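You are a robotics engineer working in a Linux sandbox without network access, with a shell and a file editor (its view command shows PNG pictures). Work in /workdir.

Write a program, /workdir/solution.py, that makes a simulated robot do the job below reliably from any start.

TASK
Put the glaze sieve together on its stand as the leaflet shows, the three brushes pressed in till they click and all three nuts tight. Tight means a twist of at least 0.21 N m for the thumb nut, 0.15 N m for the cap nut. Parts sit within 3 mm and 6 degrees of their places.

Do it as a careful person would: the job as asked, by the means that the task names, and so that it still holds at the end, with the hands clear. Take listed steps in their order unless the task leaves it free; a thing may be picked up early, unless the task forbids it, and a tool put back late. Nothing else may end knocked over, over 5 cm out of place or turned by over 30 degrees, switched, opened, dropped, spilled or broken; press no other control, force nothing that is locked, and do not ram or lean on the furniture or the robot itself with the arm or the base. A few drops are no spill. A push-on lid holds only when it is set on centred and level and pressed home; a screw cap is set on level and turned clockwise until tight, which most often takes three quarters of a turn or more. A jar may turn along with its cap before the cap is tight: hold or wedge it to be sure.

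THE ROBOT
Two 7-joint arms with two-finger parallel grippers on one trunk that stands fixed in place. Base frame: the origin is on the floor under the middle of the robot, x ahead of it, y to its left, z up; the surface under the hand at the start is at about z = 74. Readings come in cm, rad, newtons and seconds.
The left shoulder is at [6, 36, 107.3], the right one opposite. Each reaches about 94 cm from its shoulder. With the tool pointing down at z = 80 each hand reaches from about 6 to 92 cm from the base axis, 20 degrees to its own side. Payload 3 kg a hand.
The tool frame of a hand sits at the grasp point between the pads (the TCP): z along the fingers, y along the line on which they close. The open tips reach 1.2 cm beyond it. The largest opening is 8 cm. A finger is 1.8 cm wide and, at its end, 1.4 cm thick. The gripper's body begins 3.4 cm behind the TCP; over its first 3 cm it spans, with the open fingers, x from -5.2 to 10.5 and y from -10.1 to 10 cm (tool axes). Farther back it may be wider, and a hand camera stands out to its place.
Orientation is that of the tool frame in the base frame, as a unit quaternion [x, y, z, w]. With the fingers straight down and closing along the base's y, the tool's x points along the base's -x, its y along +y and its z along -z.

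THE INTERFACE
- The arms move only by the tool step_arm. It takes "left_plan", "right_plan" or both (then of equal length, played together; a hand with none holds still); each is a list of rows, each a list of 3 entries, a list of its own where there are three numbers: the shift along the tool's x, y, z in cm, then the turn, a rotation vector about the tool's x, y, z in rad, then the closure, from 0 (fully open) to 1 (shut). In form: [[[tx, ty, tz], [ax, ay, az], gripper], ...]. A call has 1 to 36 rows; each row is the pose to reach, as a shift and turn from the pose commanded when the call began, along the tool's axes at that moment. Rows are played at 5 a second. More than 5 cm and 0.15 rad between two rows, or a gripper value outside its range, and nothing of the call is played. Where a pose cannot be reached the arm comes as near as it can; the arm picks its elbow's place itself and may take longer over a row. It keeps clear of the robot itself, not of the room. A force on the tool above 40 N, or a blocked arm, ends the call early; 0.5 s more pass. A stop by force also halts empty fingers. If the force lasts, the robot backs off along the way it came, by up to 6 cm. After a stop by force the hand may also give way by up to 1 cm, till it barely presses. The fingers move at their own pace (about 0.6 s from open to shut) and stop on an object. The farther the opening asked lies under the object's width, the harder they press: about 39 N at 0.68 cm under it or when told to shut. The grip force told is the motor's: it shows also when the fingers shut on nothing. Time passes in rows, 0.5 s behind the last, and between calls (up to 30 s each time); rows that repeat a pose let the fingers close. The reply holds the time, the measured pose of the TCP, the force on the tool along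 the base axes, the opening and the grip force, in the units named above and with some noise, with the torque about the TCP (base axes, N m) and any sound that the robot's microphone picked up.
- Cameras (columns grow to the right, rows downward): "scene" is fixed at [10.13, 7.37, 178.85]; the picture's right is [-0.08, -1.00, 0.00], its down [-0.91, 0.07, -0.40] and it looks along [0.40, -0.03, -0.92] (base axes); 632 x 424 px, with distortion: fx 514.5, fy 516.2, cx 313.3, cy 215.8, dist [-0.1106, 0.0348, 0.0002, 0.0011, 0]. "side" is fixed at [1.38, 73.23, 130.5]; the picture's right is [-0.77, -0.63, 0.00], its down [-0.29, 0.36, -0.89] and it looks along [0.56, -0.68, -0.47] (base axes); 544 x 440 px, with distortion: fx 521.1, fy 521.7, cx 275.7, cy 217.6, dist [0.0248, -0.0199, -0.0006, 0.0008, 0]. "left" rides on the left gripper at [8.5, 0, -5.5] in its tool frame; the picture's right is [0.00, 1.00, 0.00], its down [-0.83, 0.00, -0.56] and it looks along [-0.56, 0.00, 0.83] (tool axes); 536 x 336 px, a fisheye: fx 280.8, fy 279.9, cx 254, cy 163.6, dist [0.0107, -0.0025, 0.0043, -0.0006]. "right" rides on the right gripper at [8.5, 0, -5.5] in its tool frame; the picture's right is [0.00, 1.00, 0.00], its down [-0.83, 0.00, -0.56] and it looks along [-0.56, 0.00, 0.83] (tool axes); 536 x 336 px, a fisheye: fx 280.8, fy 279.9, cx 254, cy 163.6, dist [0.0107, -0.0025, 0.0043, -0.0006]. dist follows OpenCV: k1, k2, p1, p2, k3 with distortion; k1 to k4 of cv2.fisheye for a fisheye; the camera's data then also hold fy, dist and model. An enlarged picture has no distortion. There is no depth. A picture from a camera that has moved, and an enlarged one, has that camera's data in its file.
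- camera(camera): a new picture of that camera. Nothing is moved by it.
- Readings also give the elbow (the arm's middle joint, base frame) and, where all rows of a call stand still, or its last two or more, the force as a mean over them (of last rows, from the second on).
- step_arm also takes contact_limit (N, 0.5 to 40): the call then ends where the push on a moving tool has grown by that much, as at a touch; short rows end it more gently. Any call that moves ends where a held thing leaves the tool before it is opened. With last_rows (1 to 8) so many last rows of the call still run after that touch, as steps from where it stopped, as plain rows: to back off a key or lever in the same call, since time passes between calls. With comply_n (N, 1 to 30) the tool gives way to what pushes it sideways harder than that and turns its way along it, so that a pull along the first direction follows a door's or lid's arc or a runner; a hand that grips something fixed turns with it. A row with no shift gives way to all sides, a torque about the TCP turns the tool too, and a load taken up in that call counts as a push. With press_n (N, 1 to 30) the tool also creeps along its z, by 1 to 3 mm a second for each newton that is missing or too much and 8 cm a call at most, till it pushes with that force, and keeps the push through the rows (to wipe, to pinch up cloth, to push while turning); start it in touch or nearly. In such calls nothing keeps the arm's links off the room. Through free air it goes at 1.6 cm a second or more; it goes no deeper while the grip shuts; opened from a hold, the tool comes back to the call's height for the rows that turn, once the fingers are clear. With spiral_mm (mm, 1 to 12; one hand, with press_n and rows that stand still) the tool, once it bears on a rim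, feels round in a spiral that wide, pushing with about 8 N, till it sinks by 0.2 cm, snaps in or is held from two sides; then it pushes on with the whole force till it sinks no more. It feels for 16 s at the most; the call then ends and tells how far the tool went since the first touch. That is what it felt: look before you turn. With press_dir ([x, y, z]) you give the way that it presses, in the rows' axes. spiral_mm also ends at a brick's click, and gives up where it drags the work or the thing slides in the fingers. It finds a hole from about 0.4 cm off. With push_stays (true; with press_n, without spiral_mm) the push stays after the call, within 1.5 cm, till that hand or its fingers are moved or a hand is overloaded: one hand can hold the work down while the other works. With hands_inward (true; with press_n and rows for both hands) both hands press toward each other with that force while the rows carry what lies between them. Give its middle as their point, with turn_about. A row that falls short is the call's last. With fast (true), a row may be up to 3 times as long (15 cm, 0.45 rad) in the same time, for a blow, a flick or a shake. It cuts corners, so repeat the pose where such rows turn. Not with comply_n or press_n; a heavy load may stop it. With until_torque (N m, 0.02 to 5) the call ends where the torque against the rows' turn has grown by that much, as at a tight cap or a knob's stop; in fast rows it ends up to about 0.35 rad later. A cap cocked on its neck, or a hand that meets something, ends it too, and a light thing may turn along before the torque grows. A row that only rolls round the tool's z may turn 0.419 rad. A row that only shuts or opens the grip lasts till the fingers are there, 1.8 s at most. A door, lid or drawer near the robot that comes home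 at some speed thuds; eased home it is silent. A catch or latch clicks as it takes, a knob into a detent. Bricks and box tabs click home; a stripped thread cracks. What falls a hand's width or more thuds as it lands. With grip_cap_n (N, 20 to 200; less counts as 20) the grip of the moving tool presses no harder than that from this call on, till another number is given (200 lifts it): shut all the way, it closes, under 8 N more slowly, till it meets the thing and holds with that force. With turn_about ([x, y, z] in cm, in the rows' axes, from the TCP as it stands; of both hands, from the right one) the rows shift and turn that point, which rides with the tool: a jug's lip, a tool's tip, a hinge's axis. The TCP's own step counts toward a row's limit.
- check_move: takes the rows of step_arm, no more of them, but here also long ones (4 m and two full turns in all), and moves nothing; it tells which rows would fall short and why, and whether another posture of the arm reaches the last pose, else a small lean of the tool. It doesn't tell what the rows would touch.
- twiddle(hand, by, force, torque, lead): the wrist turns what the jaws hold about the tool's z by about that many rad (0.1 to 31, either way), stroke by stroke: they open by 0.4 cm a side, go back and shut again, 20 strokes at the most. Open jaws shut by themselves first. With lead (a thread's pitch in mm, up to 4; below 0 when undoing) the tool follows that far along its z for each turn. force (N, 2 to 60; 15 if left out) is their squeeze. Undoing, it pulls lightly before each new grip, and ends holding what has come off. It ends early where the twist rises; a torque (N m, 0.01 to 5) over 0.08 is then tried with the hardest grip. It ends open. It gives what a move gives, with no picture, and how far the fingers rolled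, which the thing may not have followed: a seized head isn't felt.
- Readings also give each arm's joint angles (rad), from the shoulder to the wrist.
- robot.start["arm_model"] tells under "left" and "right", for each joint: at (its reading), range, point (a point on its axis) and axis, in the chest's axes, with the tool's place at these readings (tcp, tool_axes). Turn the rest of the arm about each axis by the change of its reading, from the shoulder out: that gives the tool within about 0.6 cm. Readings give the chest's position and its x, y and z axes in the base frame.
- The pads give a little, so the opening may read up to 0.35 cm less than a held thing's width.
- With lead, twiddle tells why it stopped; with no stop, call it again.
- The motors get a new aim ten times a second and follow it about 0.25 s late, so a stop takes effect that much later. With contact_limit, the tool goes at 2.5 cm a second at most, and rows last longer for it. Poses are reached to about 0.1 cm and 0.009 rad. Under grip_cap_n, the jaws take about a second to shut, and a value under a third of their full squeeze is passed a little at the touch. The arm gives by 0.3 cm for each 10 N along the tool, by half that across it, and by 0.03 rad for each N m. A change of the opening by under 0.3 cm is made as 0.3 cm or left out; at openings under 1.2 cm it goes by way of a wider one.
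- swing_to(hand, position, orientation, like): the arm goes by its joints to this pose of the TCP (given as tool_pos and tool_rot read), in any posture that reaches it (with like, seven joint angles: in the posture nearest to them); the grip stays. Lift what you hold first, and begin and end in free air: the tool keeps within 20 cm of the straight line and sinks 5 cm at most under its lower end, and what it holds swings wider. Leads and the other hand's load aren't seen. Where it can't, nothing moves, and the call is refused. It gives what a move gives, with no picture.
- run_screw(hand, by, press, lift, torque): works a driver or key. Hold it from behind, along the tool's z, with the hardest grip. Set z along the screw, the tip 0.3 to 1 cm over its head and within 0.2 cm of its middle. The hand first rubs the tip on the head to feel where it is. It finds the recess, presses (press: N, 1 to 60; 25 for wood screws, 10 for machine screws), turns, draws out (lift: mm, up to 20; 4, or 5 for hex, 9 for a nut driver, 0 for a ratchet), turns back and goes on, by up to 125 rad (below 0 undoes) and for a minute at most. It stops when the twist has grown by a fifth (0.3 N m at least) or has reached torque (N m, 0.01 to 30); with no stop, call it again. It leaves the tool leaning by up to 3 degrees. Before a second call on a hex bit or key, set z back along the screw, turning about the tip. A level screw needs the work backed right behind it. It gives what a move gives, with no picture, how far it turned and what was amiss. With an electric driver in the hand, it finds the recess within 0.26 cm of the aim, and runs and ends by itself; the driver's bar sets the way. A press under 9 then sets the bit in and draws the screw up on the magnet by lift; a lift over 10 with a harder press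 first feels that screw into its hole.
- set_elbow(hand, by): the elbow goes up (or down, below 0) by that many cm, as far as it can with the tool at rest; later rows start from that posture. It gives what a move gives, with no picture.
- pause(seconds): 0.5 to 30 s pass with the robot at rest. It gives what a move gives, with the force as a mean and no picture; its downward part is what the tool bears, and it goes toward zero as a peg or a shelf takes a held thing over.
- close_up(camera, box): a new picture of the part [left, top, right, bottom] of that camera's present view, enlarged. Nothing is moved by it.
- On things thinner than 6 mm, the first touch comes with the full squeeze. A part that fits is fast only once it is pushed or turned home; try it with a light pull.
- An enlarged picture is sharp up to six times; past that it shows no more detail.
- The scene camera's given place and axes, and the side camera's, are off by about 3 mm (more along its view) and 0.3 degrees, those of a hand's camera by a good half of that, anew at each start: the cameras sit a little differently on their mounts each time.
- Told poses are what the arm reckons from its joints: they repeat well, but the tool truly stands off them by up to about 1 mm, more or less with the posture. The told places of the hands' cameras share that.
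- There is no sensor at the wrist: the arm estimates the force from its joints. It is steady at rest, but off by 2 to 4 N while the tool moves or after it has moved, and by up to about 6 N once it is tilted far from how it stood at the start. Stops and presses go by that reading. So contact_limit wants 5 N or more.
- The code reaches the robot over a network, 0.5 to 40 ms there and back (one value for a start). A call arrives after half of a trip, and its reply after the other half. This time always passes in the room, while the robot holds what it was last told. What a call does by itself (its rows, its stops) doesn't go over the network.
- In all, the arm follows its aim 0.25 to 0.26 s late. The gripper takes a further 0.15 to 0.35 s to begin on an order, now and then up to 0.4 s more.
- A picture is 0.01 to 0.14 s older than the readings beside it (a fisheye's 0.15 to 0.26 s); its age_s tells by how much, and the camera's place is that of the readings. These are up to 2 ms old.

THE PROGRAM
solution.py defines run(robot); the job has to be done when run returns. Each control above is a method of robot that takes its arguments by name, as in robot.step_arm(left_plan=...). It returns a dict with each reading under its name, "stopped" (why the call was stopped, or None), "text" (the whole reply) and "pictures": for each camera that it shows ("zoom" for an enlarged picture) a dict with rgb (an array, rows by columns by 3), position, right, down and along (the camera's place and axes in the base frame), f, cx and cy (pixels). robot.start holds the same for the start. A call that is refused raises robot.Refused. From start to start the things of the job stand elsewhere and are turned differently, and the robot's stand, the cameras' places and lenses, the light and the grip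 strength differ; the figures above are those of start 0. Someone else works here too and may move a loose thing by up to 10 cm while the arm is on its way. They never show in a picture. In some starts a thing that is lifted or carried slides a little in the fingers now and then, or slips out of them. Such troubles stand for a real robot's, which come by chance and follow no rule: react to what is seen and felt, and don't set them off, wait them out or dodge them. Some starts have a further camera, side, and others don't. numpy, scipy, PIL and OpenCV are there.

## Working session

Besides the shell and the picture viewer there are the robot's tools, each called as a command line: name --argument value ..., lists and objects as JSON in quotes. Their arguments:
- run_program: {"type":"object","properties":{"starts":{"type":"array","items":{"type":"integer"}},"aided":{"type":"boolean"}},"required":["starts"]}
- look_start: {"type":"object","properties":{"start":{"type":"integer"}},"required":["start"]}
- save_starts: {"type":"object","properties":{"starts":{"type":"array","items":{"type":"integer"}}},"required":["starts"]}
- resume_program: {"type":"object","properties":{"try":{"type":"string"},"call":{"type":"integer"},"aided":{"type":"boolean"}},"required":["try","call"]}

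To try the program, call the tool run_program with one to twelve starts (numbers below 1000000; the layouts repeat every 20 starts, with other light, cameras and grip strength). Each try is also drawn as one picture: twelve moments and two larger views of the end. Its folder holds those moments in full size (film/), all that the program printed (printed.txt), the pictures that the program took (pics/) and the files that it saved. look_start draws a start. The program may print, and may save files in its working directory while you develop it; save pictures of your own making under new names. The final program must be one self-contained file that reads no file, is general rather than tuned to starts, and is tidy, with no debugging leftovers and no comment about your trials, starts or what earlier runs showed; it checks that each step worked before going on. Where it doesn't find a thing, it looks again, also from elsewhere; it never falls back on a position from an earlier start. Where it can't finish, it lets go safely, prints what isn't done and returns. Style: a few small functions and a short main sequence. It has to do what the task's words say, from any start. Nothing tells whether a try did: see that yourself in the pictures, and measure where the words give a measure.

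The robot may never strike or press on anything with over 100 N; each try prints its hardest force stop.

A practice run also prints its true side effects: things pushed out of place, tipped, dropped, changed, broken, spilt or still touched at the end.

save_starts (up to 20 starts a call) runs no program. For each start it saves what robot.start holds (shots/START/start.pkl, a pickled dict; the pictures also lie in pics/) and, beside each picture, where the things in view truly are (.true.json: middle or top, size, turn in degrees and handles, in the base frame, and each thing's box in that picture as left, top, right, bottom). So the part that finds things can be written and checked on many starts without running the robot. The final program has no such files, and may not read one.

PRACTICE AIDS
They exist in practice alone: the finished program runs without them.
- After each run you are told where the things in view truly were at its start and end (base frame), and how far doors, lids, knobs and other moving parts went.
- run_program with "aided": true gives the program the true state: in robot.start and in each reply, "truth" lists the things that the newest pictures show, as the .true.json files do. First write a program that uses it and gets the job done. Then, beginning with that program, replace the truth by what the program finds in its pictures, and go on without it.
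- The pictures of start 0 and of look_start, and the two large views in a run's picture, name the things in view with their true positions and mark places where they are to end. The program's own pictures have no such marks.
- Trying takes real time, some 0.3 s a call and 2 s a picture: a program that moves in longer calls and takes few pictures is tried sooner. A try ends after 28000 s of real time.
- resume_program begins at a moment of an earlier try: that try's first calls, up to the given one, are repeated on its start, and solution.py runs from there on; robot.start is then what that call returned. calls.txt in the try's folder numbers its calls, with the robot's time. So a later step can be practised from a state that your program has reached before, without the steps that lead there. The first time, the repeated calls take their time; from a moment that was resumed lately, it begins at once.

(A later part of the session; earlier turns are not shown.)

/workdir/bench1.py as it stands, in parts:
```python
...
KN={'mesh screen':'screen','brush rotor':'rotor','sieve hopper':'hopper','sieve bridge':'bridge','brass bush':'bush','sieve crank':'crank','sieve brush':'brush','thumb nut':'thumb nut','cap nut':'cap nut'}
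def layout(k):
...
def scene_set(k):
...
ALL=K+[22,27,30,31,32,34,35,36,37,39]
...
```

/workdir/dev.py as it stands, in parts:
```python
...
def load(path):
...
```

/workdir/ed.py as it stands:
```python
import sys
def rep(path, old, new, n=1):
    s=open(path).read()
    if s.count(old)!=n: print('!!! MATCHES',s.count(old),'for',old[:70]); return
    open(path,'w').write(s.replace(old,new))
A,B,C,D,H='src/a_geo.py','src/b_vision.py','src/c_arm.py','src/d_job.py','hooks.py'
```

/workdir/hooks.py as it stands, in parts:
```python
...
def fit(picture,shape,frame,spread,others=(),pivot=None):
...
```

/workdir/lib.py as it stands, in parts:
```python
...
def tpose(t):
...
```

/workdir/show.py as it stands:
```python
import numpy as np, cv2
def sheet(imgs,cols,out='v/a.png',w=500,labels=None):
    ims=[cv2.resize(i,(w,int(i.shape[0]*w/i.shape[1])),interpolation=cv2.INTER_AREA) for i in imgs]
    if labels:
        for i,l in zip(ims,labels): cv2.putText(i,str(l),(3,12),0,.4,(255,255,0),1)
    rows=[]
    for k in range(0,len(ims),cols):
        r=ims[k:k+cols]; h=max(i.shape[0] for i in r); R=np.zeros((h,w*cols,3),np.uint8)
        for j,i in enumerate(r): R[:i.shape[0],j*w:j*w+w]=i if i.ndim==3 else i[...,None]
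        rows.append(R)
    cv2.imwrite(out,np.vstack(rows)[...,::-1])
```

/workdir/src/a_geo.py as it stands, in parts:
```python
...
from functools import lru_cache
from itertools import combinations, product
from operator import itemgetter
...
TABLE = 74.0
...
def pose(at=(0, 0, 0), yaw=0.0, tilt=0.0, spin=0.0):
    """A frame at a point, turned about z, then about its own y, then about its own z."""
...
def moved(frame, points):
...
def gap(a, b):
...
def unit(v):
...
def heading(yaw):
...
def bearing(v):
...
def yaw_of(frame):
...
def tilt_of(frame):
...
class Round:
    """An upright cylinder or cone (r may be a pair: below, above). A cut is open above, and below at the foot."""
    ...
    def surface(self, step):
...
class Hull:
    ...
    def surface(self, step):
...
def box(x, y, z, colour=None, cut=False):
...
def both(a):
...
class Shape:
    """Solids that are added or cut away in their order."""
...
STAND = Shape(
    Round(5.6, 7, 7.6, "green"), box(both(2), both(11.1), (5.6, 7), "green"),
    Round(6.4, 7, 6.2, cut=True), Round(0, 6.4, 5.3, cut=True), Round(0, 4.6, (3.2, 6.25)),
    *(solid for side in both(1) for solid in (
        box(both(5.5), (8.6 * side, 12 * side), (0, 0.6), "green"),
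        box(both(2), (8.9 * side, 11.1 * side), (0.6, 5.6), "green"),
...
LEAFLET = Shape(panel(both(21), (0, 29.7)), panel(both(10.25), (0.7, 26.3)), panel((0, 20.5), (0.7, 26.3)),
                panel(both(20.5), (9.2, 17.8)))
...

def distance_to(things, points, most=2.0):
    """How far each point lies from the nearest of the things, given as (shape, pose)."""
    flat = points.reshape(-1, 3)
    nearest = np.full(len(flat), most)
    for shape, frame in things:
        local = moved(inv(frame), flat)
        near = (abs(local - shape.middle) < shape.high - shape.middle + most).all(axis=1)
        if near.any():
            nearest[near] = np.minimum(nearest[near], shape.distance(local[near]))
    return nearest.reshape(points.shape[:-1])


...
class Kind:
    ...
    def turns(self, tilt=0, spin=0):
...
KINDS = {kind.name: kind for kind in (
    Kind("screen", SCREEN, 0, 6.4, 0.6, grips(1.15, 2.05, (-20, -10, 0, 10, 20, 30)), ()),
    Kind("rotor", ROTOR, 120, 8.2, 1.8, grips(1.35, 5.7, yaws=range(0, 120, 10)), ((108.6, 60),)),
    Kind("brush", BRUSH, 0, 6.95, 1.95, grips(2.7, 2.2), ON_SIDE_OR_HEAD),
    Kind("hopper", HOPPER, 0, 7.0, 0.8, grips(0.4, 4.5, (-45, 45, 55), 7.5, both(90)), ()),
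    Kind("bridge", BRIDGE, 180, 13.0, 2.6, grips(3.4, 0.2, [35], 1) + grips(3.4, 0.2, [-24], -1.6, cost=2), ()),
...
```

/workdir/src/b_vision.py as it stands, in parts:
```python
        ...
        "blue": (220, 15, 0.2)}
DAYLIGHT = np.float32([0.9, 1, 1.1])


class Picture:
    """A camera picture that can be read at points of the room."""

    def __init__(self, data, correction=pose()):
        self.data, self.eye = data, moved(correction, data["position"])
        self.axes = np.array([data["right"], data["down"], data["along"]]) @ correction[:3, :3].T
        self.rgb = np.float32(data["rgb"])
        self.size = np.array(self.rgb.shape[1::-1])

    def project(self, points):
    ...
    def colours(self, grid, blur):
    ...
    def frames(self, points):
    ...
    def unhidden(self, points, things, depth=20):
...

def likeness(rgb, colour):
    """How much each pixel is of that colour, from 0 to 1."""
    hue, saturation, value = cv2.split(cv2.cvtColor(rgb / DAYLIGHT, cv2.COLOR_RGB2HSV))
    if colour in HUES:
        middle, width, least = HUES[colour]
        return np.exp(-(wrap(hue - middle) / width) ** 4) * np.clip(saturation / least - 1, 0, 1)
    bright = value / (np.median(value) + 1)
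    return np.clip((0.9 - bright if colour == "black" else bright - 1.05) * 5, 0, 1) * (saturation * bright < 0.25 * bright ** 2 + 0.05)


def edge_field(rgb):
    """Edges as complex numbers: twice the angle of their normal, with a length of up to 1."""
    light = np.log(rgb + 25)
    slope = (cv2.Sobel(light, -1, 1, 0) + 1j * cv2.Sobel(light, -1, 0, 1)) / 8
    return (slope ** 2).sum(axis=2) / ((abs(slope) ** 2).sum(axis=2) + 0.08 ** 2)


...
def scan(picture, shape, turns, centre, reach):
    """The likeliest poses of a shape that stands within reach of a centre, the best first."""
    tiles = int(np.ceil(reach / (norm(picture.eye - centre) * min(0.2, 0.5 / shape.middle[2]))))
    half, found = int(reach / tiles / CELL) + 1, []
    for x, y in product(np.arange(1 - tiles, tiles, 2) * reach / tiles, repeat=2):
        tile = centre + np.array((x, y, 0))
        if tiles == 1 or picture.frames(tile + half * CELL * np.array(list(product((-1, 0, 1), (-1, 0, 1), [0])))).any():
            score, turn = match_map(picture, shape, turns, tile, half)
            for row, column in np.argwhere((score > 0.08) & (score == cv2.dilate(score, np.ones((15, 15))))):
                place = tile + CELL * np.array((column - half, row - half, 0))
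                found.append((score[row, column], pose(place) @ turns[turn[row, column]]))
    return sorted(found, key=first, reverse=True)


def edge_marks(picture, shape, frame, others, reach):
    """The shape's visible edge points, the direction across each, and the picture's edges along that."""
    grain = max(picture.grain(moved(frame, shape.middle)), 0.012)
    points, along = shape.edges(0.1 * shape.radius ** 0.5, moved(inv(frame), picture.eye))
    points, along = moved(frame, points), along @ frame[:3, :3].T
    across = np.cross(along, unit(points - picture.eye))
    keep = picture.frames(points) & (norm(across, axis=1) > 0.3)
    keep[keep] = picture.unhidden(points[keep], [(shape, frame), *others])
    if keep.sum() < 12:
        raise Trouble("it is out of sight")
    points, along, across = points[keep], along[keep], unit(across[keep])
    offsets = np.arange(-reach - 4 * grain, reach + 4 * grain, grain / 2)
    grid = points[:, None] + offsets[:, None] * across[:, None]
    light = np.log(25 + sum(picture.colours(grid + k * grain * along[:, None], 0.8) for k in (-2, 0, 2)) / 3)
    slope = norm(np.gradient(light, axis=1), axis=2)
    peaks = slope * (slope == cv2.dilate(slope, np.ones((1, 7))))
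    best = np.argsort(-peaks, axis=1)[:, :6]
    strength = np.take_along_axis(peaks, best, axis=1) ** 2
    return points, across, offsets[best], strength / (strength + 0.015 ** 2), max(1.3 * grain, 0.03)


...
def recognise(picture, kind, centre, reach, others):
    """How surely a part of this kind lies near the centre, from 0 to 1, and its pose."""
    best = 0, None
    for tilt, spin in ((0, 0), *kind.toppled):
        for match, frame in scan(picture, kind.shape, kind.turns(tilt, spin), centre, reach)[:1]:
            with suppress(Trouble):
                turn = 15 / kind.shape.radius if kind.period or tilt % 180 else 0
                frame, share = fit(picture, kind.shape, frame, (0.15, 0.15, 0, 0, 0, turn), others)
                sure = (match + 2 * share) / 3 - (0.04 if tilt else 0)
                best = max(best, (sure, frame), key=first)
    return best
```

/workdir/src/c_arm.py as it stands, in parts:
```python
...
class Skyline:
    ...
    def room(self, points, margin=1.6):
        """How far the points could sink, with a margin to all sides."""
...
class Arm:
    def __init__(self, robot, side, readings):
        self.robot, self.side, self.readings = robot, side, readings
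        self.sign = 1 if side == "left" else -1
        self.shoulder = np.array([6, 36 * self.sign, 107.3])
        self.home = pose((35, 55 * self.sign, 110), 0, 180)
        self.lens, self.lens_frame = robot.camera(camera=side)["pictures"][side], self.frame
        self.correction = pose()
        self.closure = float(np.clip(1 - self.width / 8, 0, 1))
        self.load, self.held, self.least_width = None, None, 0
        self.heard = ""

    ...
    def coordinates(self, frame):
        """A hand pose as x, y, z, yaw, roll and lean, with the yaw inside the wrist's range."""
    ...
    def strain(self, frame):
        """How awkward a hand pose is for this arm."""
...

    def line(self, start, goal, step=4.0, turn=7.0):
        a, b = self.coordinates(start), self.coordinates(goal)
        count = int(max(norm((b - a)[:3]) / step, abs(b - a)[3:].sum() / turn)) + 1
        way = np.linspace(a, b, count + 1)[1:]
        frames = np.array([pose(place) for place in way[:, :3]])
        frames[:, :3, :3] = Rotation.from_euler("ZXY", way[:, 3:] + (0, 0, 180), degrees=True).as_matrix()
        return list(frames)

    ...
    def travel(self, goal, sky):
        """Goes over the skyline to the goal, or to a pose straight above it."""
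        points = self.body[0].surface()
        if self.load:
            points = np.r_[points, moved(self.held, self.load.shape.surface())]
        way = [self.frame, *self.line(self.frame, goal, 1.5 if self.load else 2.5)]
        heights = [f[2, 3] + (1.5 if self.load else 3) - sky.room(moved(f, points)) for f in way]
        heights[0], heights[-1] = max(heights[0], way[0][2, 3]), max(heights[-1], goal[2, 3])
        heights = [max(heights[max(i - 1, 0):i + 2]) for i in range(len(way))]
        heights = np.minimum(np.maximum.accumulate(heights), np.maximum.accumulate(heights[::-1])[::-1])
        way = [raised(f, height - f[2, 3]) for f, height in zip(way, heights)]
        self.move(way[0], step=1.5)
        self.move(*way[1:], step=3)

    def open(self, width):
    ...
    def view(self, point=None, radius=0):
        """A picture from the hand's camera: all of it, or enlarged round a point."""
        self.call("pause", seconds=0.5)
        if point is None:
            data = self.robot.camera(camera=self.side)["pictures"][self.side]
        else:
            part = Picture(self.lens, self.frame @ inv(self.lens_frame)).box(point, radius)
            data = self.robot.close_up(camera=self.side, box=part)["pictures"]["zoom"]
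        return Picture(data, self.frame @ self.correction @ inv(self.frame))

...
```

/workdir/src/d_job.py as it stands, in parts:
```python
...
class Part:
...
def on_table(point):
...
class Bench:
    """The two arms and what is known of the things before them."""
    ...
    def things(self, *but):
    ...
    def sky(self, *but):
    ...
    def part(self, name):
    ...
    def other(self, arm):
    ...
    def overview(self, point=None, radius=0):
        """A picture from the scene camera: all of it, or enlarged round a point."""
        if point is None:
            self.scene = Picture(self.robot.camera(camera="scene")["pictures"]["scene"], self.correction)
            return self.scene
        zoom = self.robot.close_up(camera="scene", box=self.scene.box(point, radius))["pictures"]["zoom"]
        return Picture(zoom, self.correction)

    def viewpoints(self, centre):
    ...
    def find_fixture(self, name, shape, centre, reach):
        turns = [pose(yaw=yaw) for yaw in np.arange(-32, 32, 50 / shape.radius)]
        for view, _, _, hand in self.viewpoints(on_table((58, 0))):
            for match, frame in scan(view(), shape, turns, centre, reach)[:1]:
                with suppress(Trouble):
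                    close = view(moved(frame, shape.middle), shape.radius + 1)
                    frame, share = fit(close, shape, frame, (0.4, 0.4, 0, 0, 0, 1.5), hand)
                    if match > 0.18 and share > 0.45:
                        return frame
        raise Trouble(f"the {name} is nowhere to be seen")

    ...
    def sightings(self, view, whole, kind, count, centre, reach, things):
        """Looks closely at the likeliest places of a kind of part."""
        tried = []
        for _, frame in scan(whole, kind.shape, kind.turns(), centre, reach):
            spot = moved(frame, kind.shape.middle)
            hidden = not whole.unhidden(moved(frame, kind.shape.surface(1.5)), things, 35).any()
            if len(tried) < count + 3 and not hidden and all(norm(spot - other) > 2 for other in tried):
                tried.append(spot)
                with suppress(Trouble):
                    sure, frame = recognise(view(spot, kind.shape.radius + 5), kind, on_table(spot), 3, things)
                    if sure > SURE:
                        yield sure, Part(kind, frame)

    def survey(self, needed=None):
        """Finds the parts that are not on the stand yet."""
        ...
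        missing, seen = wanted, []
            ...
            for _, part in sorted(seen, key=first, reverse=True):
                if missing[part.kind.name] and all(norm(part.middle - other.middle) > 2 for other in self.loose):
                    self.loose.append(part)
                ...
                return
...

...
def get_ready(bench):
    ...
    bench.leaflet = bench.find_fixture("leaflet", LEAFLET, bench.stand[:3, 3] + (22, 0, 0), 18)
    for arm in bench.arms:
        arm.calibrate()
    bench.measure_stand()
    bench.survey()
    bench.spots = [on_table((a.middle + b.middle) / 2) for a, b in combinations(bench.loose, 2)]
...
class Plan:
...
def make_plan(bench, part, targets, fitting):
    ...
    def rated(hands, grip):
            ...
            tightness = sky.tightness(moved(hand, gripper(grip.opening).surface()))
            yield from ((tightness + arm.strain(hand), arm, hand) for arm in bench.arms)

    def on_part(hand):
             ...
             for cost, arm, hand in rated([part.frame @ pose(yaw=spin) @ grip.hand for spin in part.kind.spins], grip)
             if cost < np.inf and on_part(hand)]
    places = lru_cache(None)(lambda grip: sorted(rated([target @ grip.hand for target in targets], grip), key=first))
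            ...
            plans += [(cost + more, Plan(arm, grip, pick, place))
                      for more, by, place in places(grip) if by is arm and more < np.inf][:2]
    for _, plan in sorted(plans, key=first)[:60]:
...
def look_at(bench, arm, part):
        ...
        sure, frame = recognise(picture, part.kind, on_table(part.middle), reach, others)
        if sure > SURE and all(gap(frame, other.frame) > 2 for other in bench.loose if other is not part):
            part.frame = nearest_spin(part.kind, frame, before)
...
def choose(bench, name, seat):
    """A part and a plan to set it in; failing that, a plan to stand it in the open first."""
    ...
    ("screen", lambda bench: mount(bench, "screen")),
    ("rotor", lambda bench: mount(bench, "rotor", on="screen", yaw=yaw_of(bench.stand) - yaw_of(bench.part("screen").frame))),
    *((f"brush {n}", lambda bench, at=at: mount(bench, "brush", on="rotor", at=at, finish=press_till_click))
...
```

```bash
cd /workdir && python3 - <<'EOF'
from ed import *
rep(B,'''    light = np.log(rgb + 25)
    slope = (cv2''','''    light = np.log(rgb + 25)
    light -= 0.8 * cv2.GaussianBlur(light, (0, 0), 2)
    slope = (cv2''')
rep(B,"0.08 ** 2)","0.05 ** 2)")
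rep(B,"np.ones((15, 15))","np.ones((7, 7))")
rep(B,'''        for match, frame in scan(picture, kind.shape, kind.turns(tilt, spin), centre, reach)[:1]:
''','''        for match, frame in islice(candidates(picture, kind.shape, kind.turns(tilt, spin), centre, reach, others), 2):
''')
rep(B,'''def edge_marks(''','''def candidates(picture, shape, turns, centre, reach, others):
    """The results of a scan that are neither inside other things nor mostly hidden by them."""
    for match, frame in scan(picture, shape, turns, centre, reach):
        if distance_to(others, moved(frame, shape.middle)) > 0.85:
            if picture.unhidden(moved(frame, shape.surface(shape.radius / 2)), others, 35).mean() > 0.35:
                yield match, frame


def edge_marks(''')
rep(A,"import combinations, product","import combinations, islice, product")
rep(D,'''        for _, frame in scan(whole, kind.shape, kind.turns(), centre, reach):
            spot = moved(frame, kind.shape.middle)
            hidden = not whole.unhidden(moved(frame, kind.shape.surface(1.5)), things, 35).any()
            if len(tried) < count + 3 and not hidden and all(norm(spot - other) > 2 for other in tried):
''','''        for _, frame in islice(candidates(whole, kind.shape, kind.turns(), centre, reach, things), 40):
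            spot = moved(frame, kind.shape.middle)
            if len(tried) < count + 3 and all(norm(spot - other) > 2.5 for other in tried):
''')
rep(D,"all(norm(part.middle - other.middle) > 2 for other in self.loose)","distance_to(self.things(), part.middle) > 0.85")
rep(D," and all(gap(frame, other.frame) > 2 for other in bench.loose if other is not part)","")
EOF
cat > bench2.py <<'EOF'
from bench1 import *
import lib
for f in ('a_geo','b_vision','c_arm','d_job'): exec(open(f'/workdir/src/{f}.py').read())
class Mock:
    def __init__(s,k): s.scene,s.Z=scene_set(k)
class B(Bench):
    def __init__(s,k):
        s.m=Mock(k); s.correction=pose(); s.stand=s.leaflet=s.scene=None; s.loose,s.mounted,s.spots=[],[],[]
    def viewpoints(s,c): yield s.overview,c,55,[]
    def overview(s,point=None,radius=0):
        if point is None: s.scene=Picture(s.m.scene,s.correction); return s.scene
        s.scene.box(point,radius); d=dict(s.m.Z[0]); v=(point-s.scene.eye)@s.scene.axes.T; f=210/radius*norm(v)
        d.update(f=f,cx=315-f*v[0]/v[2],cy=210-f*v[1]/v[2]); U=np.dstack([*np.meshgrid((np.arange(632)-d['cx'])/f,(np.arange(421)-d['cy'])/f),np.ones((421,632))])@s.scene.axes*100+s.scene.eye
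        im=s.scene.colours(U,.3)
        for z in sorted(s.m.Z,key=lambda z:-norm(Picture(z,s.correction).project(point)-(315,210)))[-4:]:
            p=Picture(z,s.correction); m=p.frames(U); im[m]=p.colours(U,.3)[m]
        d['rgb']=im; return Picture(d,s.correction)
_rec=recognise; SEEN=[]
def recognise(p,kind,*a):
    r=_rec(p,kind,*a); SEEN.append((kind,*r)); return r
if __name__=='__main__':
  for k in ALL[int(sys.argv[1])::2]:
    t0=time.time(); b=B(k); T,S=layout(k); SEEN.clear()
    try:
        b.stand=b.find_fixture("stand",STAND,on_table((58,0)),28); b.leaflet=b.find_fixture("leaflet",LEAFLET,b.stand[:3,3]+(22,0,0),18)
    except Trouble as e: print(k,e); continue
    b.correction=pose(S[:3,3]-b.stand[:3,3]); b.stand=S; b.leaflet=b.correction@b.leaflet; b.survey(); pickle.dump(b.leaflet,open(f'data/leaf{k%20}.pkl','wb'))
    out=[]; worst=0
    for t in T:
        c=[(s,F) for kind,s,F in SEEN if F is not None and kind.name==KN[t['name']] and norm((F-tpose(t))[:2,3])<1.2]
        if not c: out.append('MISS '+t['name']); continue
        s,F=max(c,key=first); worst=max(worst,norm((F-tpose(t))[:2,3]))
        if s<.65 or tilt_of(F)>5: out.append('%s %.2f t%d'%(KN[t['name']],s,tilt_of(F)))
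    for kind,s,F in SEEN:
        if s>.5 and not any(kind.name==KN[t['name']] and norm((F-tpose(t))[:2,3])<1.2 for t in T): out.append('FALSE %s %.2f %s%s'%(kind.name,s,F[:2,3].round(),' TAKEN'*any(p.frame is F for p in b.loose)))
    print(k,'%ds'%(time.time()-t0),'err %.2f'%worst,out,flush=True)
EOF
export OMP_NUM_THREADS=1; (python3 bench2.py 0 & python3 bench2.py 1; wait) 2>&1 | sort -n
```

```text
0 31s err 0.09 ['FALSE bush 0.55 [35. 27.]', 'FALSE bush 0.56 [35. 27.]', 'FALSE cap nut 0.70 [35. 27.]', 'FALSE cap nut 0.68 [35. 27.]']
1 31s err 0.14 ['MISS thumb nut', 'FALSE cap nut 0.61 [41. 30.]', 'FALSE cap nut 0.53 [41. 30.]']
3 31s err 0.23 ['FALSE bush 0.54 [47. 22.]', 'FALSE bush 0.51 [45. 24.]', 'FALSE cap nut 0.64 [47. 22.]', 'FALSE cap nut 0.63 [47. 22.]']
4 30s err 0.38 ['FALSE cap nut 0.59 [63. 15.]', 'FALSE cap nut 0.57 [63. 15.]']
5 32s err 0.10 ['FALSE cap nut 0.58 [52. 46.]', 'FALSE cap nut 0.53 [52. 46.]']
6 33s err 0.25 ['FALSE bridge 0.60 [118.   8.]', 'FALSE bridge 0.54 [119.   7.]', 'FALSE cap nut 0.61 [53. 22.]', 'FALSE cap nut 0.59 [53. 22.]']
8 34s err 0.21 ['FALSE bridge 0.58 [ 68. -18.]', 'FALSE cap nut 0.59 [51. 30.]', 'FALSE cap nut 0.60 [51. 30.]']
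9 32s err 0.32 ['FALSE bush 0.52 [48. 29.]', 'FALSE bush 0.52 [51. 23.]', 'FALSE cap nut 0.62 [48. 29.]', 'FALSE cap nut 0.61 [48. 29.]']
13 34s err 0.26 ['thumb nut 0.64 t0', 'FALSE bush 0.52 [49. 28.]', 'FALSE cap nut 0.61 [53. 24.]', 'FALSE cap nut 0.62 [53. 24.]']
15 34s err 0.20 ['thumb nut 0.64 t0', 'FALSE bush 0.52 [43. 29.]', 'FALSE bush 0.52 [43. 29.]', 'FALSE cap nut 0.57 [43. 28.]', 'FALSE cap nut 0.57 [43. 28.]']
18 33s err 0.22 ['FALSE bush 0.50 [58. 38.]', 'FALSE cap nut 0.52 [ 78. -10.]', 'FALSE cap nut 0.59 [63. 34.]', 'FALSE cap nut 0.54 [63. 34.]']
22 33s err 0.37 ['FALSE bush 0.54 [46. 27.]', 'FALSE cap nut 0.55 [ 58. -13.]', 'FALSE cap nut 0.59 [40. 27.]', 'FALSE cap nut 0.60 [40. 27.]']
27 33s err 0.13 ['FALSE cap nut 0.52 [ 40. -26.]', 'FALSE cap nut 0.55 [39. 38.]']
30 the stand is nowhere to be seen
31 the stand is nowhere to be seen
32 35s err 0.54 ['FALSE bridge 0.54 [ 76. -36.]', 'FALSE bridge 0.53 [ 76. -33.]', 'FALSE cap nut 0.56 [ 47. -16.]', 'FALSE cap nut 0.57 [47. 29.]', 'FALSE cap nut 0.55 [47. 29.]']
34 34s err 0.16 ['FALSE cap nut 0.55 [ 42. -22.]', 'FALSE cap nut 0.54 [45. 15.]']
35 34s err 0.14 ['FALSE bush 0.50 [43. 29.]', 'FALSE cap nut 0.52 [ 27. -11.]', 'FALSE cap nut 0.55 [43. 29.]', 'FALSE cap nut 0.60 [43. 29.]']
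36 35s err 0.21 ['bush 0.65 t0', 'MISS thumb nut', 'FALSE cap nut 0.60 [37. 13.]', 'FALSE cap nut 0.59 [37. 13.]']
37 35s err 0.35 ['crank 0.56 t0', 'FALSE bridge 0.50 [121.  45.]', 'FALSE bush 0.50 [47. 36.]', 'FALSE bush 0.52 [41. 38.]', 'FALSE cap nut 0.53 [ 48. -14.]', 'FALSE cap nut 0.62 [47. 37.]', 'FALSE cap nut 0.57 [47. 36.]']
39 30s err 0.23 ['crank 0.63 t0', 'thumb nut 0.65 t0', 'cap nut 0.65 t0', 'FALSE cap nut 0.51 [ 49. -14.]']
```

```bash
cd /workdir && python3 - <<'EOF'
from ed import *
rep(B,'''    bright = value / (np.median(value) + 1)
    return np.clip((0.9 - bright if colour == "black" else bright - 1.05) * 5, 0, 1) * (saturation * bright < 0.25 * bright ** 2 + 0.05)
''','''    around = cv2.morphologyEx(value, cv2.MORPH_CLOSE if colour == "black" else cv2.MORPH_OPEN, np.ones((25, 25)))
    return np.clip(abs(np.log((value + 1) / (around + 1))) * 6 - 0.6, 0, 1) * (saturation * value < 0.25 * value + 5)
''')
EOF
cat > t10.py <<'EOF'
from bench2 import *
for k in ALL[int(sys.argv[1])::2]:
    b=B(k); T,S=layout(k); w=b.overview(); o=[]
    for shape,c,reach in ((STAND,on_table((58,0)),28),(LEAFLET,S[:3,3]+(22,0,0),18)):
        r=scan(w,shape,[pose(yaw=y) for y in np.arange(-32,32,50/shape.radius)],c,reach); m,F=r[0]; sec=[x for x,G in r if gap(F,G)>3][:1]
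        G,s=fit(b.overview(moved(F,shape.middle),shape.radius+1),shape,F,(.4,.4,0,0,0,1.5)); o.append('%.2f/%.2f fit %.2f'%(m,sum(sec),s))
        if shape is STAND: o.append('e%.1f'%gap(G,S)); cor=pose(S[:3,3]-G[:3,3])
    b.correction=cor; w=b.overview()
    for name,tn in (('thumb nut','thumb nut'),('hopper','sieve hopper'),('bridge','sieve bridge')):
        kind=KINDS[name]; tr=[]; s=''
        for m,F in islice(candidates(w,kind.shape,kind.turns(),S[:3,3],55,[(STAND,S),(LEAFLET,cor@G)]),40):
            if all(gap(F,x)>2.5 for x in tr) and len(tr)<(5 if name=='thumb nut' else 2): tr.append(F); s+=' %d%s'%(m*100,'*'*any(t['name']==tn and gap(F,tpose(t))<2 for t in T))
        o.append(s)
    print(k,*o,sep=' | ',flush=True)
EOF
export OMP_NUM_THREADS=1; (python3 t10.py 0 & python3 t10.py 1; wait) 2>&1 | sort -n
```

```text
                                                                                          ~^^^
                                                                                          ~^^^
    r=scan(w,shape,[pose(yaw=y) for y in np.arange(-32,32,50/shape.radius)],c,reach); m,F=r[0]; sec=[x for x,G in r if gap(F,G)>3][:1]
    r=scan(w,shape,[pose(yaw=y) for y in np.arange(-32,32,50/shape.radius)],c,reach); m,F=r[0]; sec=[x for x,G in r if gap(F,G)>3][:1]
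  File "/workdir/t10.py", line 5, in <module>
  File "/workdir/t10.py", line 5, in <module>
0 | 0.33/0.00 fit 0.67 | e0.1 | 0.47/0.40 fit 0.71 |  64* 55* 41 40 36 |  70* 43 |  61* 44
IndexError: list index out of range
IndexError: list index out of range
Traceback (most recent call last):
Traceback (most recent call last):
1 | 0.44/0.00 fit 0.68 | e0.2 | 0.49/0.30 fit 0.61 |  79* 68* 37 33 30 |  70* 40 |  66* 39
3 | 0.46/0.09 fit 0.66 | e0.5 | 0.43/0.36 fit 0.71 |  60* 57* 35 34 32 |  68* 44 |  66* 38
4 | 0.41/0.00 fit 0.66 | e0.3 | 0.42/0.36 fit 0.67 |  64* 59* 37 36 32 |  63* 40 |  71* 39
5 | 0.33/0.00 fit 0.67 | e0.4 | 0.45/0.30 fit 0.57 |  63* 63* 46 29 29 |  65* 35 |  83* 49
6 | 0.36/0.00 fit 0.70 | e0.2 | 0.31/0.26 fit 0.46 |  75* 73* 37 35 33 |  75* 44 |  76* 58
8 | 0.35/0.11 fit 0.65 | e0.7 | 0.44/0.32 fit 0.63 |  60* 60* 36 34 33 |  68* 40 |  69* 40
9 | 0.48/0.00 fit 0.66 | e1.1 | 0.41/0.32 fit 0.65 |  66* 63* 35 34 32 |  71* 41 |  70* 32
13 | 0.39/0.15 fit 0.63 | e0.4 | 0.49/0.35 fit 0.64 |  58* 56* 42 39 35 |  68* 41 |  68* 36
15 | 0.25/0.00 fit 0.67 | e0.8 | 0.35/0.26 fit 0.65 |  58* 40* 35 33 31 |  68* 44 |  66* 45
18 | 0.41/0.00 fit 0.67 | e0.3 | 0.48/0.35 fit 0.67 |  64* 57* 40 38 37 |  68* 40 |  69* 33
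22 | 0.32/0.00 fit 0.69 | e0.8 | 0.54/0.37 fit 0.55 |  73* 69* 47 33 30 |  74* 43 |  88* 40
27 | 0.40/0.00 fit 0.69 | e0.3 | 0.41/0.34 fit 0.58 |  63* 62* 44 43 35 |  66* 36 |  73* 60
```

```bash
cd /workdir && cat > t11.py <<'EOF'
from bench1 import *
pts=np.array(list(product(range(36,80,2),range(-46,47,2),[74.])))
def grey(p):
    q=pts[p.frames(pts)]; c=np.median(p.colours(q[None],1)[0],axis=0); return c/c.mean(),len(q),int(c.mean())
for k in [22,27,30,31,32,34,35,36,37,39]:
    d=f'runs/024_start{k}/pics/'; T,S=layout(k)
    p=Picture(load(d+'008_scene.png')); z=Picture(load(d+'016_zoom.png')); g=grey(p)[0]
    ring=moved(S,[6.9*heading(a)+(0,0,7) for a in range(0,360,10)]); c=np.median(p.colours(ring[None],.5)[0],axis=0)
    print(k,*grey(p),'|',grey(z)[0],'|',*grey(Picture(load(d+'001_left.png'))),'|',*grey(Picture(load(d+'002_right.png'))),'| stand',cv2.cvtColor(np.float32(c/g)[None,None],cv2.COLOR_RGB2HSV)[0,0])
EOF
python3 t11.py
```

```text
22 [0.9  1.   1.09] 1034 99 | [0.88 1.01 1.1 ] | [0.9  1.02 1.08] 719 112 | [0.93 1.01 1.06] 761 103 | stand [182.98   0.18  99.58]
27 [0.9  1.01 1.1 ] 1034 126 | [0.85 1.01 1.14] | [0.97 1.   1.03] 733 117 | [0.94 1.   1.06] 541 112 | stand [190.76   0.2  127.18]
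30 [1.   0.98 1.02] 1034 116 | [0.98 0.99 1.03] | [0.98 1.01 1.01] 624 110 | [0.91 1.   1.08] 774 121 | stand [188.13   0.17 120.23]
31 [0.98 1.   1.02] 1034 122 | [0.96 1.01 1.03] | [0.93 1.01 1.05] 828 136 | [0.94 1.01 1.05] 695 147 | stand [186.65   0.17 140.6 ]
32 [0.95 1.   1.05] 1034 120 | [0.93 1.01 1.06] | [0.9  1.01 1.09] 817 121 | [0.94 1.03 1.03] 592 117 | stand [184.7    0.16 106.72]
34 [0.91 0.99 1.1 ] 1034 97 | [0.9 1.  1.1] | [0.93 0.99 1.08] 656 103 | [0.93 0.99 1.08] 995 114 | stand [180.06   0.18 112.07]
35 [0.93 1.   1.07] 1028 105 | [0.92 1.   1.07] | [0.93 1.   1.08] 593 113 | [0.92 1.   1.09] 887 109 | stand [178.92   0.18 123.99]
36 [0.92 1.01 1.07] 1034 104 | [0.91 1.01 1.07] | [0.9  0.99 1.11] 599 102 | [0.9 1.  1.1] 606 109 | stand [185.58   0.18 116.82]
37 [0.92 1.   1.09] 1034 123 | [0.89 1.01 1.1 ] | [0.92 1.01 1.07] 498 114 | [0.91 1.01 1.08] 722 133 | stand [188.77   0.2   97.9 ]
39 [0.91 1.   1.08] 1034 116 | [0.89 1.01 1.1 ] | [0.82 1.02 1.15] 793 128 | [0.92 1.03 1.05] 605 105 | stand [183.52   0.16 122.05]
```

```bash
cd /workdir && python3 - <<'EOF'
from ed import *
rep(B,'''DAYLIGHT = np.float32([0.9, 1, 1.1])
''','')
rep(B,"rgb / DAYLIGHT","rgb")
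rep(B,"def __init__(self, data, correction=pose()):","def __init__(self, data, correction=pose(), tint=1):")
rep(B,'np.float32(data["rgb"])','np.float32(data["rgb"] / tint)')
rep(B,'''def likeness(''','''def colour_cast(data):
    """How a camera tints the grey table."""
    picture, spots = Picture(data), np.array(list(product(range(36, 80, 2), range(-46, 47, 2), [TABLE])))
    grey = np.median(picture.colours(spots[None, picture.frames(spots)], 1)[0], axis=0)
    return grey / grey.mean()


def likeness(''')
rep(C,"        self.correction = pose()\n","        self.correction, self.tint = pose(), colour_cast(self.lens)\n")
rep(C,"self.frame @ self.correction @ inv(self.frame))","self.frame @ self.correction @ inv(self.frame), self.tint)")
rep(D,'''            self.scene = Picture(self.robot.camera(camera="scene")["pictures"]["scene"], self.correction)
            return self.scene
        zoom = self.robot.close_up(camera="scene", box=self.scene.box(point, radius))["pictures"]["zoom"]
        return Picture(zoom, self.correction)
''','''            data = self.scene = self.robot.camera(camera="scene")["pictures"]["scene"]
        else:
            part = Picture(self.scene, self.correction).box(point, radius)
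            data = self.robot.close_up(camera="scene", box=part)["pictures"]["zoom"]
        return Picture(data, self.correction, colour_cast(self.scene))
''')
rep(D,'''            for match, frame in scan(view(), shape, turns, centre, reach)[:1]:
                with suppress(Trouble):
                    close = view(moved(frame, shape.middle), shape.radius + 1)
                    frame, share = fit(close, shape, frame, (0.4, 0.4, 0, 0, 0, 1.5), hand)
                    if match > 0.18 and share > 0.45:
                        return frame
''','''            best = 0, None
            for match, frame in scan(view(), shape, turns, centre, reach)[:3]:
                with suppress(Trouble):
                    close = view(moved(frame, shape.middle), shape.radius + 1)
                    frame, share = fit(close, shape, frame, (0.4, 0.4, 0, 0, 0, 1.5), hand)
                    best = max(best, (match + share, frame), key=first)
            if best[0] > 0.7:
                return best[1]
''')
# wrist
rep(A,'''def distance_to(''','''WRIST = Shape(Round(-5.8, 13.3, 6), box((0, 20), both(6), (-5.8, 13.3)))


def distance_to(''')
rep(C,'''    def line(self, start''','''    def wrist(self, frame):
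        """Points on the wrist and the forearm for a hand pose; they stand out toward the other arm."""
        way = moved(frame, (0, 0, -20.7)) - self.shoulder
        forearm = pose(yaw=bearing(way), tilt=108 - norm(way[:2]))[:3, 0]
        axle = unit(np.cross(forearm, frame[:3, 2]))
        middle = self.shoulder + way + 8.8 * np.cross(axle, frame[:3, 2])
        return middle - WRIST.surface(1.5) @ [forearm, np.cross(axle, forearm), axle * self.sign]

    def line(self, start''')
rep(C,'''        heights = [f[2, 3] + (1.5 if self.load else 3) - sky.room(moved(f, points)) for f in way]
''','''        heights = [f[2, 3] + (1.5 if self.load else 3) - sky.room(np.r_[moved(f, points), self.wrist(f)]) for f in way]
''')
rep(D,'''            yield from ((tightness + arm.strain(hand), arm, hand) for arm in bench.arms)
''','''            for arm in bench.arms:
                if (cost := tightness + arm.strain(hand)) < np.inf and sky.room(arm.wrist(hand)) > 0.2:
                    yield cost, arm, hand
''')
rep(D,"             if cost < np.inf and on_part(hand)]","             if on_part(hand)]")
rep(D," if by is arm and more < np.inf][:2]"," if by is arm][:2]")
rep(D,'yaw=yaw_of(bench.stand) - yaw_of(bench.part("screen").frame)','yaw=yaw_of(bench.stand) + 60 - yaw_of(bench.part("screen").frame)')
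EOF
cat > bench3.py <<'EOF'
from bench1 import *
for f in ('a_geo','b_vision','c_arm','d_job'): exec(open(f'/workdir/src/{f}.py').read())
def mkarm(side):
    a=Arm.__new__(Arm); a.side=side; a.sign=1 if side=='left' else -1; a.shoulder=np.array([6,36*a.sign,107.3]); a.home=pose((35,55*a.sign,110),0,180); a.load=None
    a.readings={side+'_tool_pos':a.home[:3,3],side+'_tool_rot':[0,1,0,0],side+'_width':4}; a.reaches=lambda *g:True; return a
def mkbench(k):
    T,S=layout(k); b=Bench.__new__(Bench); b.arms=[mkarm('left'),mkarm('right')]; b.stand=S; b.mounted=[]; b.loose=[Part(KINDS[KN[t['name']]],tpose(t)) for t in T]
    try: b.leaflet=pickle.load(open(f'data/leaf{k}.pkl','rb'))
    except FileNotFoundError:
        sc,_=scene_set(k+20); b.leaflet=scan(Picture(sc),LEAFLET,[pose(yaw=y) for y in range(-32,32,2)],S[:3,3]+(22,0,0),18)[0][1]; pickle.dump(b.leaflet,open(f'data/leaf{k}.pkl','wb'))
    b.spots=[on_table((p.middle+q.middle)/2) for p,q in combinations(b.loose,2)]; return b
if __name__=='__main__':
  a=mkarm('right'); w=a.wrist(pose((72.5,-1.75,78.4),170,190)); print(w[w[:,2]<w[:,2].min()+1.5].mean(0),w[:,2].min())
  for k in range(int(sys.argv[1]),20,2):
    b=mkbench(k); out=[]
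    for name,at,yaw in [('screen',(0,0),0),('rotor',(0,0),60)]+[('brush',3.3*heading(a)[:2],0) for a in (60,180,300)]+[('hopper',(0,0),0),('bridge',(0,0),90),('bush',(0,0),0),('thumb nut',(0,9.7),0),('thumb nut',(0,-9.7),0),('crank',(0,0),(-30,90,210)[k%3]),('cap nut',(0,0),0)]:
        seat=b.stand@pose((*at,KINDS[name].seat),yaw); s=name[:2]+':'
        try:
            for i in range(3):
                part,plan,direct=choose(b,name,seat); s+='%s%d'%(plan.arm.side[0],round(plan.arm.coordinates(plan.pick)[5]))
                if direct: break
                part.frame=plan.place@inv(plan.grip.hand); s+='>'
            else: s+='LOOP'
        except Trouble as e: s+='FAIL'; part=min((p for p in b.loose if p.kind.name==name),key=lambda p:gap(p.frame,b.stand)); s+=str(part.middle[:2].round())
        b.loose.remove(part); part.frame=seat; b.mounted.append(part); out.append(s)
    print(k,*out,flush=True)
EOF
export OMP_NUM_THREADS=1; time (python3 bench3.py 0 & python3 bench3.py 1; wait) 2>&1 | sort -n
```

```text
0 sc:l10 ro:r0 br:l10 br:r10 br:r10 ho:l55 br:r-24 bu:r0 th:l-20 th:l-20 cr:r0>l0 ca:r0
[57.05  0.79 91.01] 90.1254922521754
[57.05  0.79 91.01] 90.1254922521754
1 sc:l0 ro:r0 br:l10 br:r10 br:r10 ho:l55 br:r-24 bu:l0 th:l0 th:r0 cr:l0>r0 ca:l-20
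2 sc:l0 ro:r0 br:r10 br:r-35 br:r20 ho:l55 br:r-24 bu:r-20 th:l10 th:r0 cr:r0 ca:l-20
3 sc:l0 ro:r10 br:r20 br:r10 br:r10 ho:l55 br:r35 bu:r0 th:l-10 th:r-10 cr:r0>l0 ca:r0
4 sc:l-20 ro:r0 br:r10 br:r10 br:r10 ho:l55 br:FAIL[ 74. -40.] bu:r0 th:r-20 th:FAIL[82. -8.] cr:r0>r10 ca:r0
5 sc:l0 ro:l0 br:l10 br:l10 br:l10 ho:l55 br:r-24 bu:r-20 th:l0 th:l0 cr:l-35>l0 ca:r-35
6 sc:l0 ro:r-10 br:l10 br:l10 br:r10 ho:l55 br:r-24 bu:r-10 th:l0 th:l-20 cr:r0>l0 ca:l-20
7 sc:l0 ro:r0 br:l10 br:r10 br:l10 ho:l55 br:r-24 bu:r0 th:l10 th:FAIL[60.  5.] cr:r0 ca:FAIL[65. 23.]
8 sc:l0 ro:l0 br:l10 br:r10 br:l10 ho:l55 br:r-24 bu:r-10 th:r-35 th:l0 cr:l0>r10 ca:l-35
9 sc:l0 ro:l0 br:r10 br:r10 br:r10 ho:l55 br:r-24 bu:r0 th:l10 th:r0 cr:r10 ca:l0
10 sc:l0 ro:r0 br:r10 br:r10 br:r10 ho:l55 br:r35 bu:r0 th:l-10 th:r0 cr:r0>r0 ca:l-20
11 sc:l0 ro:r-10 br:l10 br:l10 br:r10 ho:l55 br:r-24 bu:r-20 th:l-20 th:l-10 cr:l0 ca:r-10
12 sc:l0 ro:r0 br:r10 br:r20 br:r10 ho:l55 br:r-24 bu:r0 th:l-20 th:r0 cr:r0 ca:r0
13 sc:l0 ro:r0 br:r10 br:r10 br:r10 ho:l55 br:r-24 bu:r0 th:l-35 th:l-10 cr:r-35>r0 ca:l0
14 sc:r0 ro:r0 br:r10 br:r10 br:r10 ho:l55 br:FAIL[ 68. -15.] bu:r0 th:l0 th:r20 cr:r0 ca:r0
15 sc:l0 ro:r0 br:l10 br:r20 br:r10 ho:l55 br:r35 bu:l0 th:r-20 th:l10 cr:l-10 ca:l-20
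16 sc:l0 ro:l0 br:r10 br:r10 br:r10 ho:l55 br:FAIL[ 67. -15.] bu:r0 th:l10 th:r0 cr:r0 ca:r-10
17 sc:l0 ro:r-10 br:l10 br:l10 br:r10 ho:l55 br:r-24 bu:l0 th:l-10 th:r0 cr:l-10>l0>l0>LOOP ca:l0
18 sc:l-10 ro:r-10 br:l10 br:r10 br:r10 ho:l55 br:r-24 bu:r-10 th:l-10 th:r-20 cr:FAIL[82.  0.] ca:l-35
19 sc:l0 ro:r0 br:r10 br:r-35 br:r10 ho:l55 br:r-24 bu:r0 th:l0 th:r0 cr:r-20>r0 ca:l-10
real	0m51.705s
user	1m40.138s
sys	0m1.280s
```

```bash
cd /workdir && cat > top.py <<'EOF'
from bench3 import *
ims=[]
for k in map(int,sys.argv[1:]):
    b=mkbench(k); im=np.full((420,560,3),255,np.uint8)
    px=lambda p:np.c_[280-p[:,1]*5,(104-p[:,0])*5].astype(int)
    for x in range(30,101,10): cv2.line(im,(0,(104-x)*5),(560,(104-x)*5),(225,225,225)); cv2.putText(im,str(x),(0,(104-x)*5),0,.35,(0,0,0))
    for y in range(-50,51,10): cv2.line(im,(280-y*5,0),(280-y*5,420),(225,225,225) if y else (150,150,150))
    for sh,F in b.things():
        c={'green':(0,130,130),'yellow':(200,170,0),'orange':(255,120,0),'blue':(0,0,255),'white':(150,150,150),'black':(0,0,0),'red':(255,0,0),None:(190,190,160)}[sh.colour]
        for u in px(moved(F,sh.surface())): cv2.circle(im,tuple(map(int,u)),1,c,-1)
    ims.append(im)
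sheet(ims,3,'v/a.png',460,sys.argv[1:])
EOF
python3 top.py 4 7 14 16 17 18
```

```text
(no output)
```

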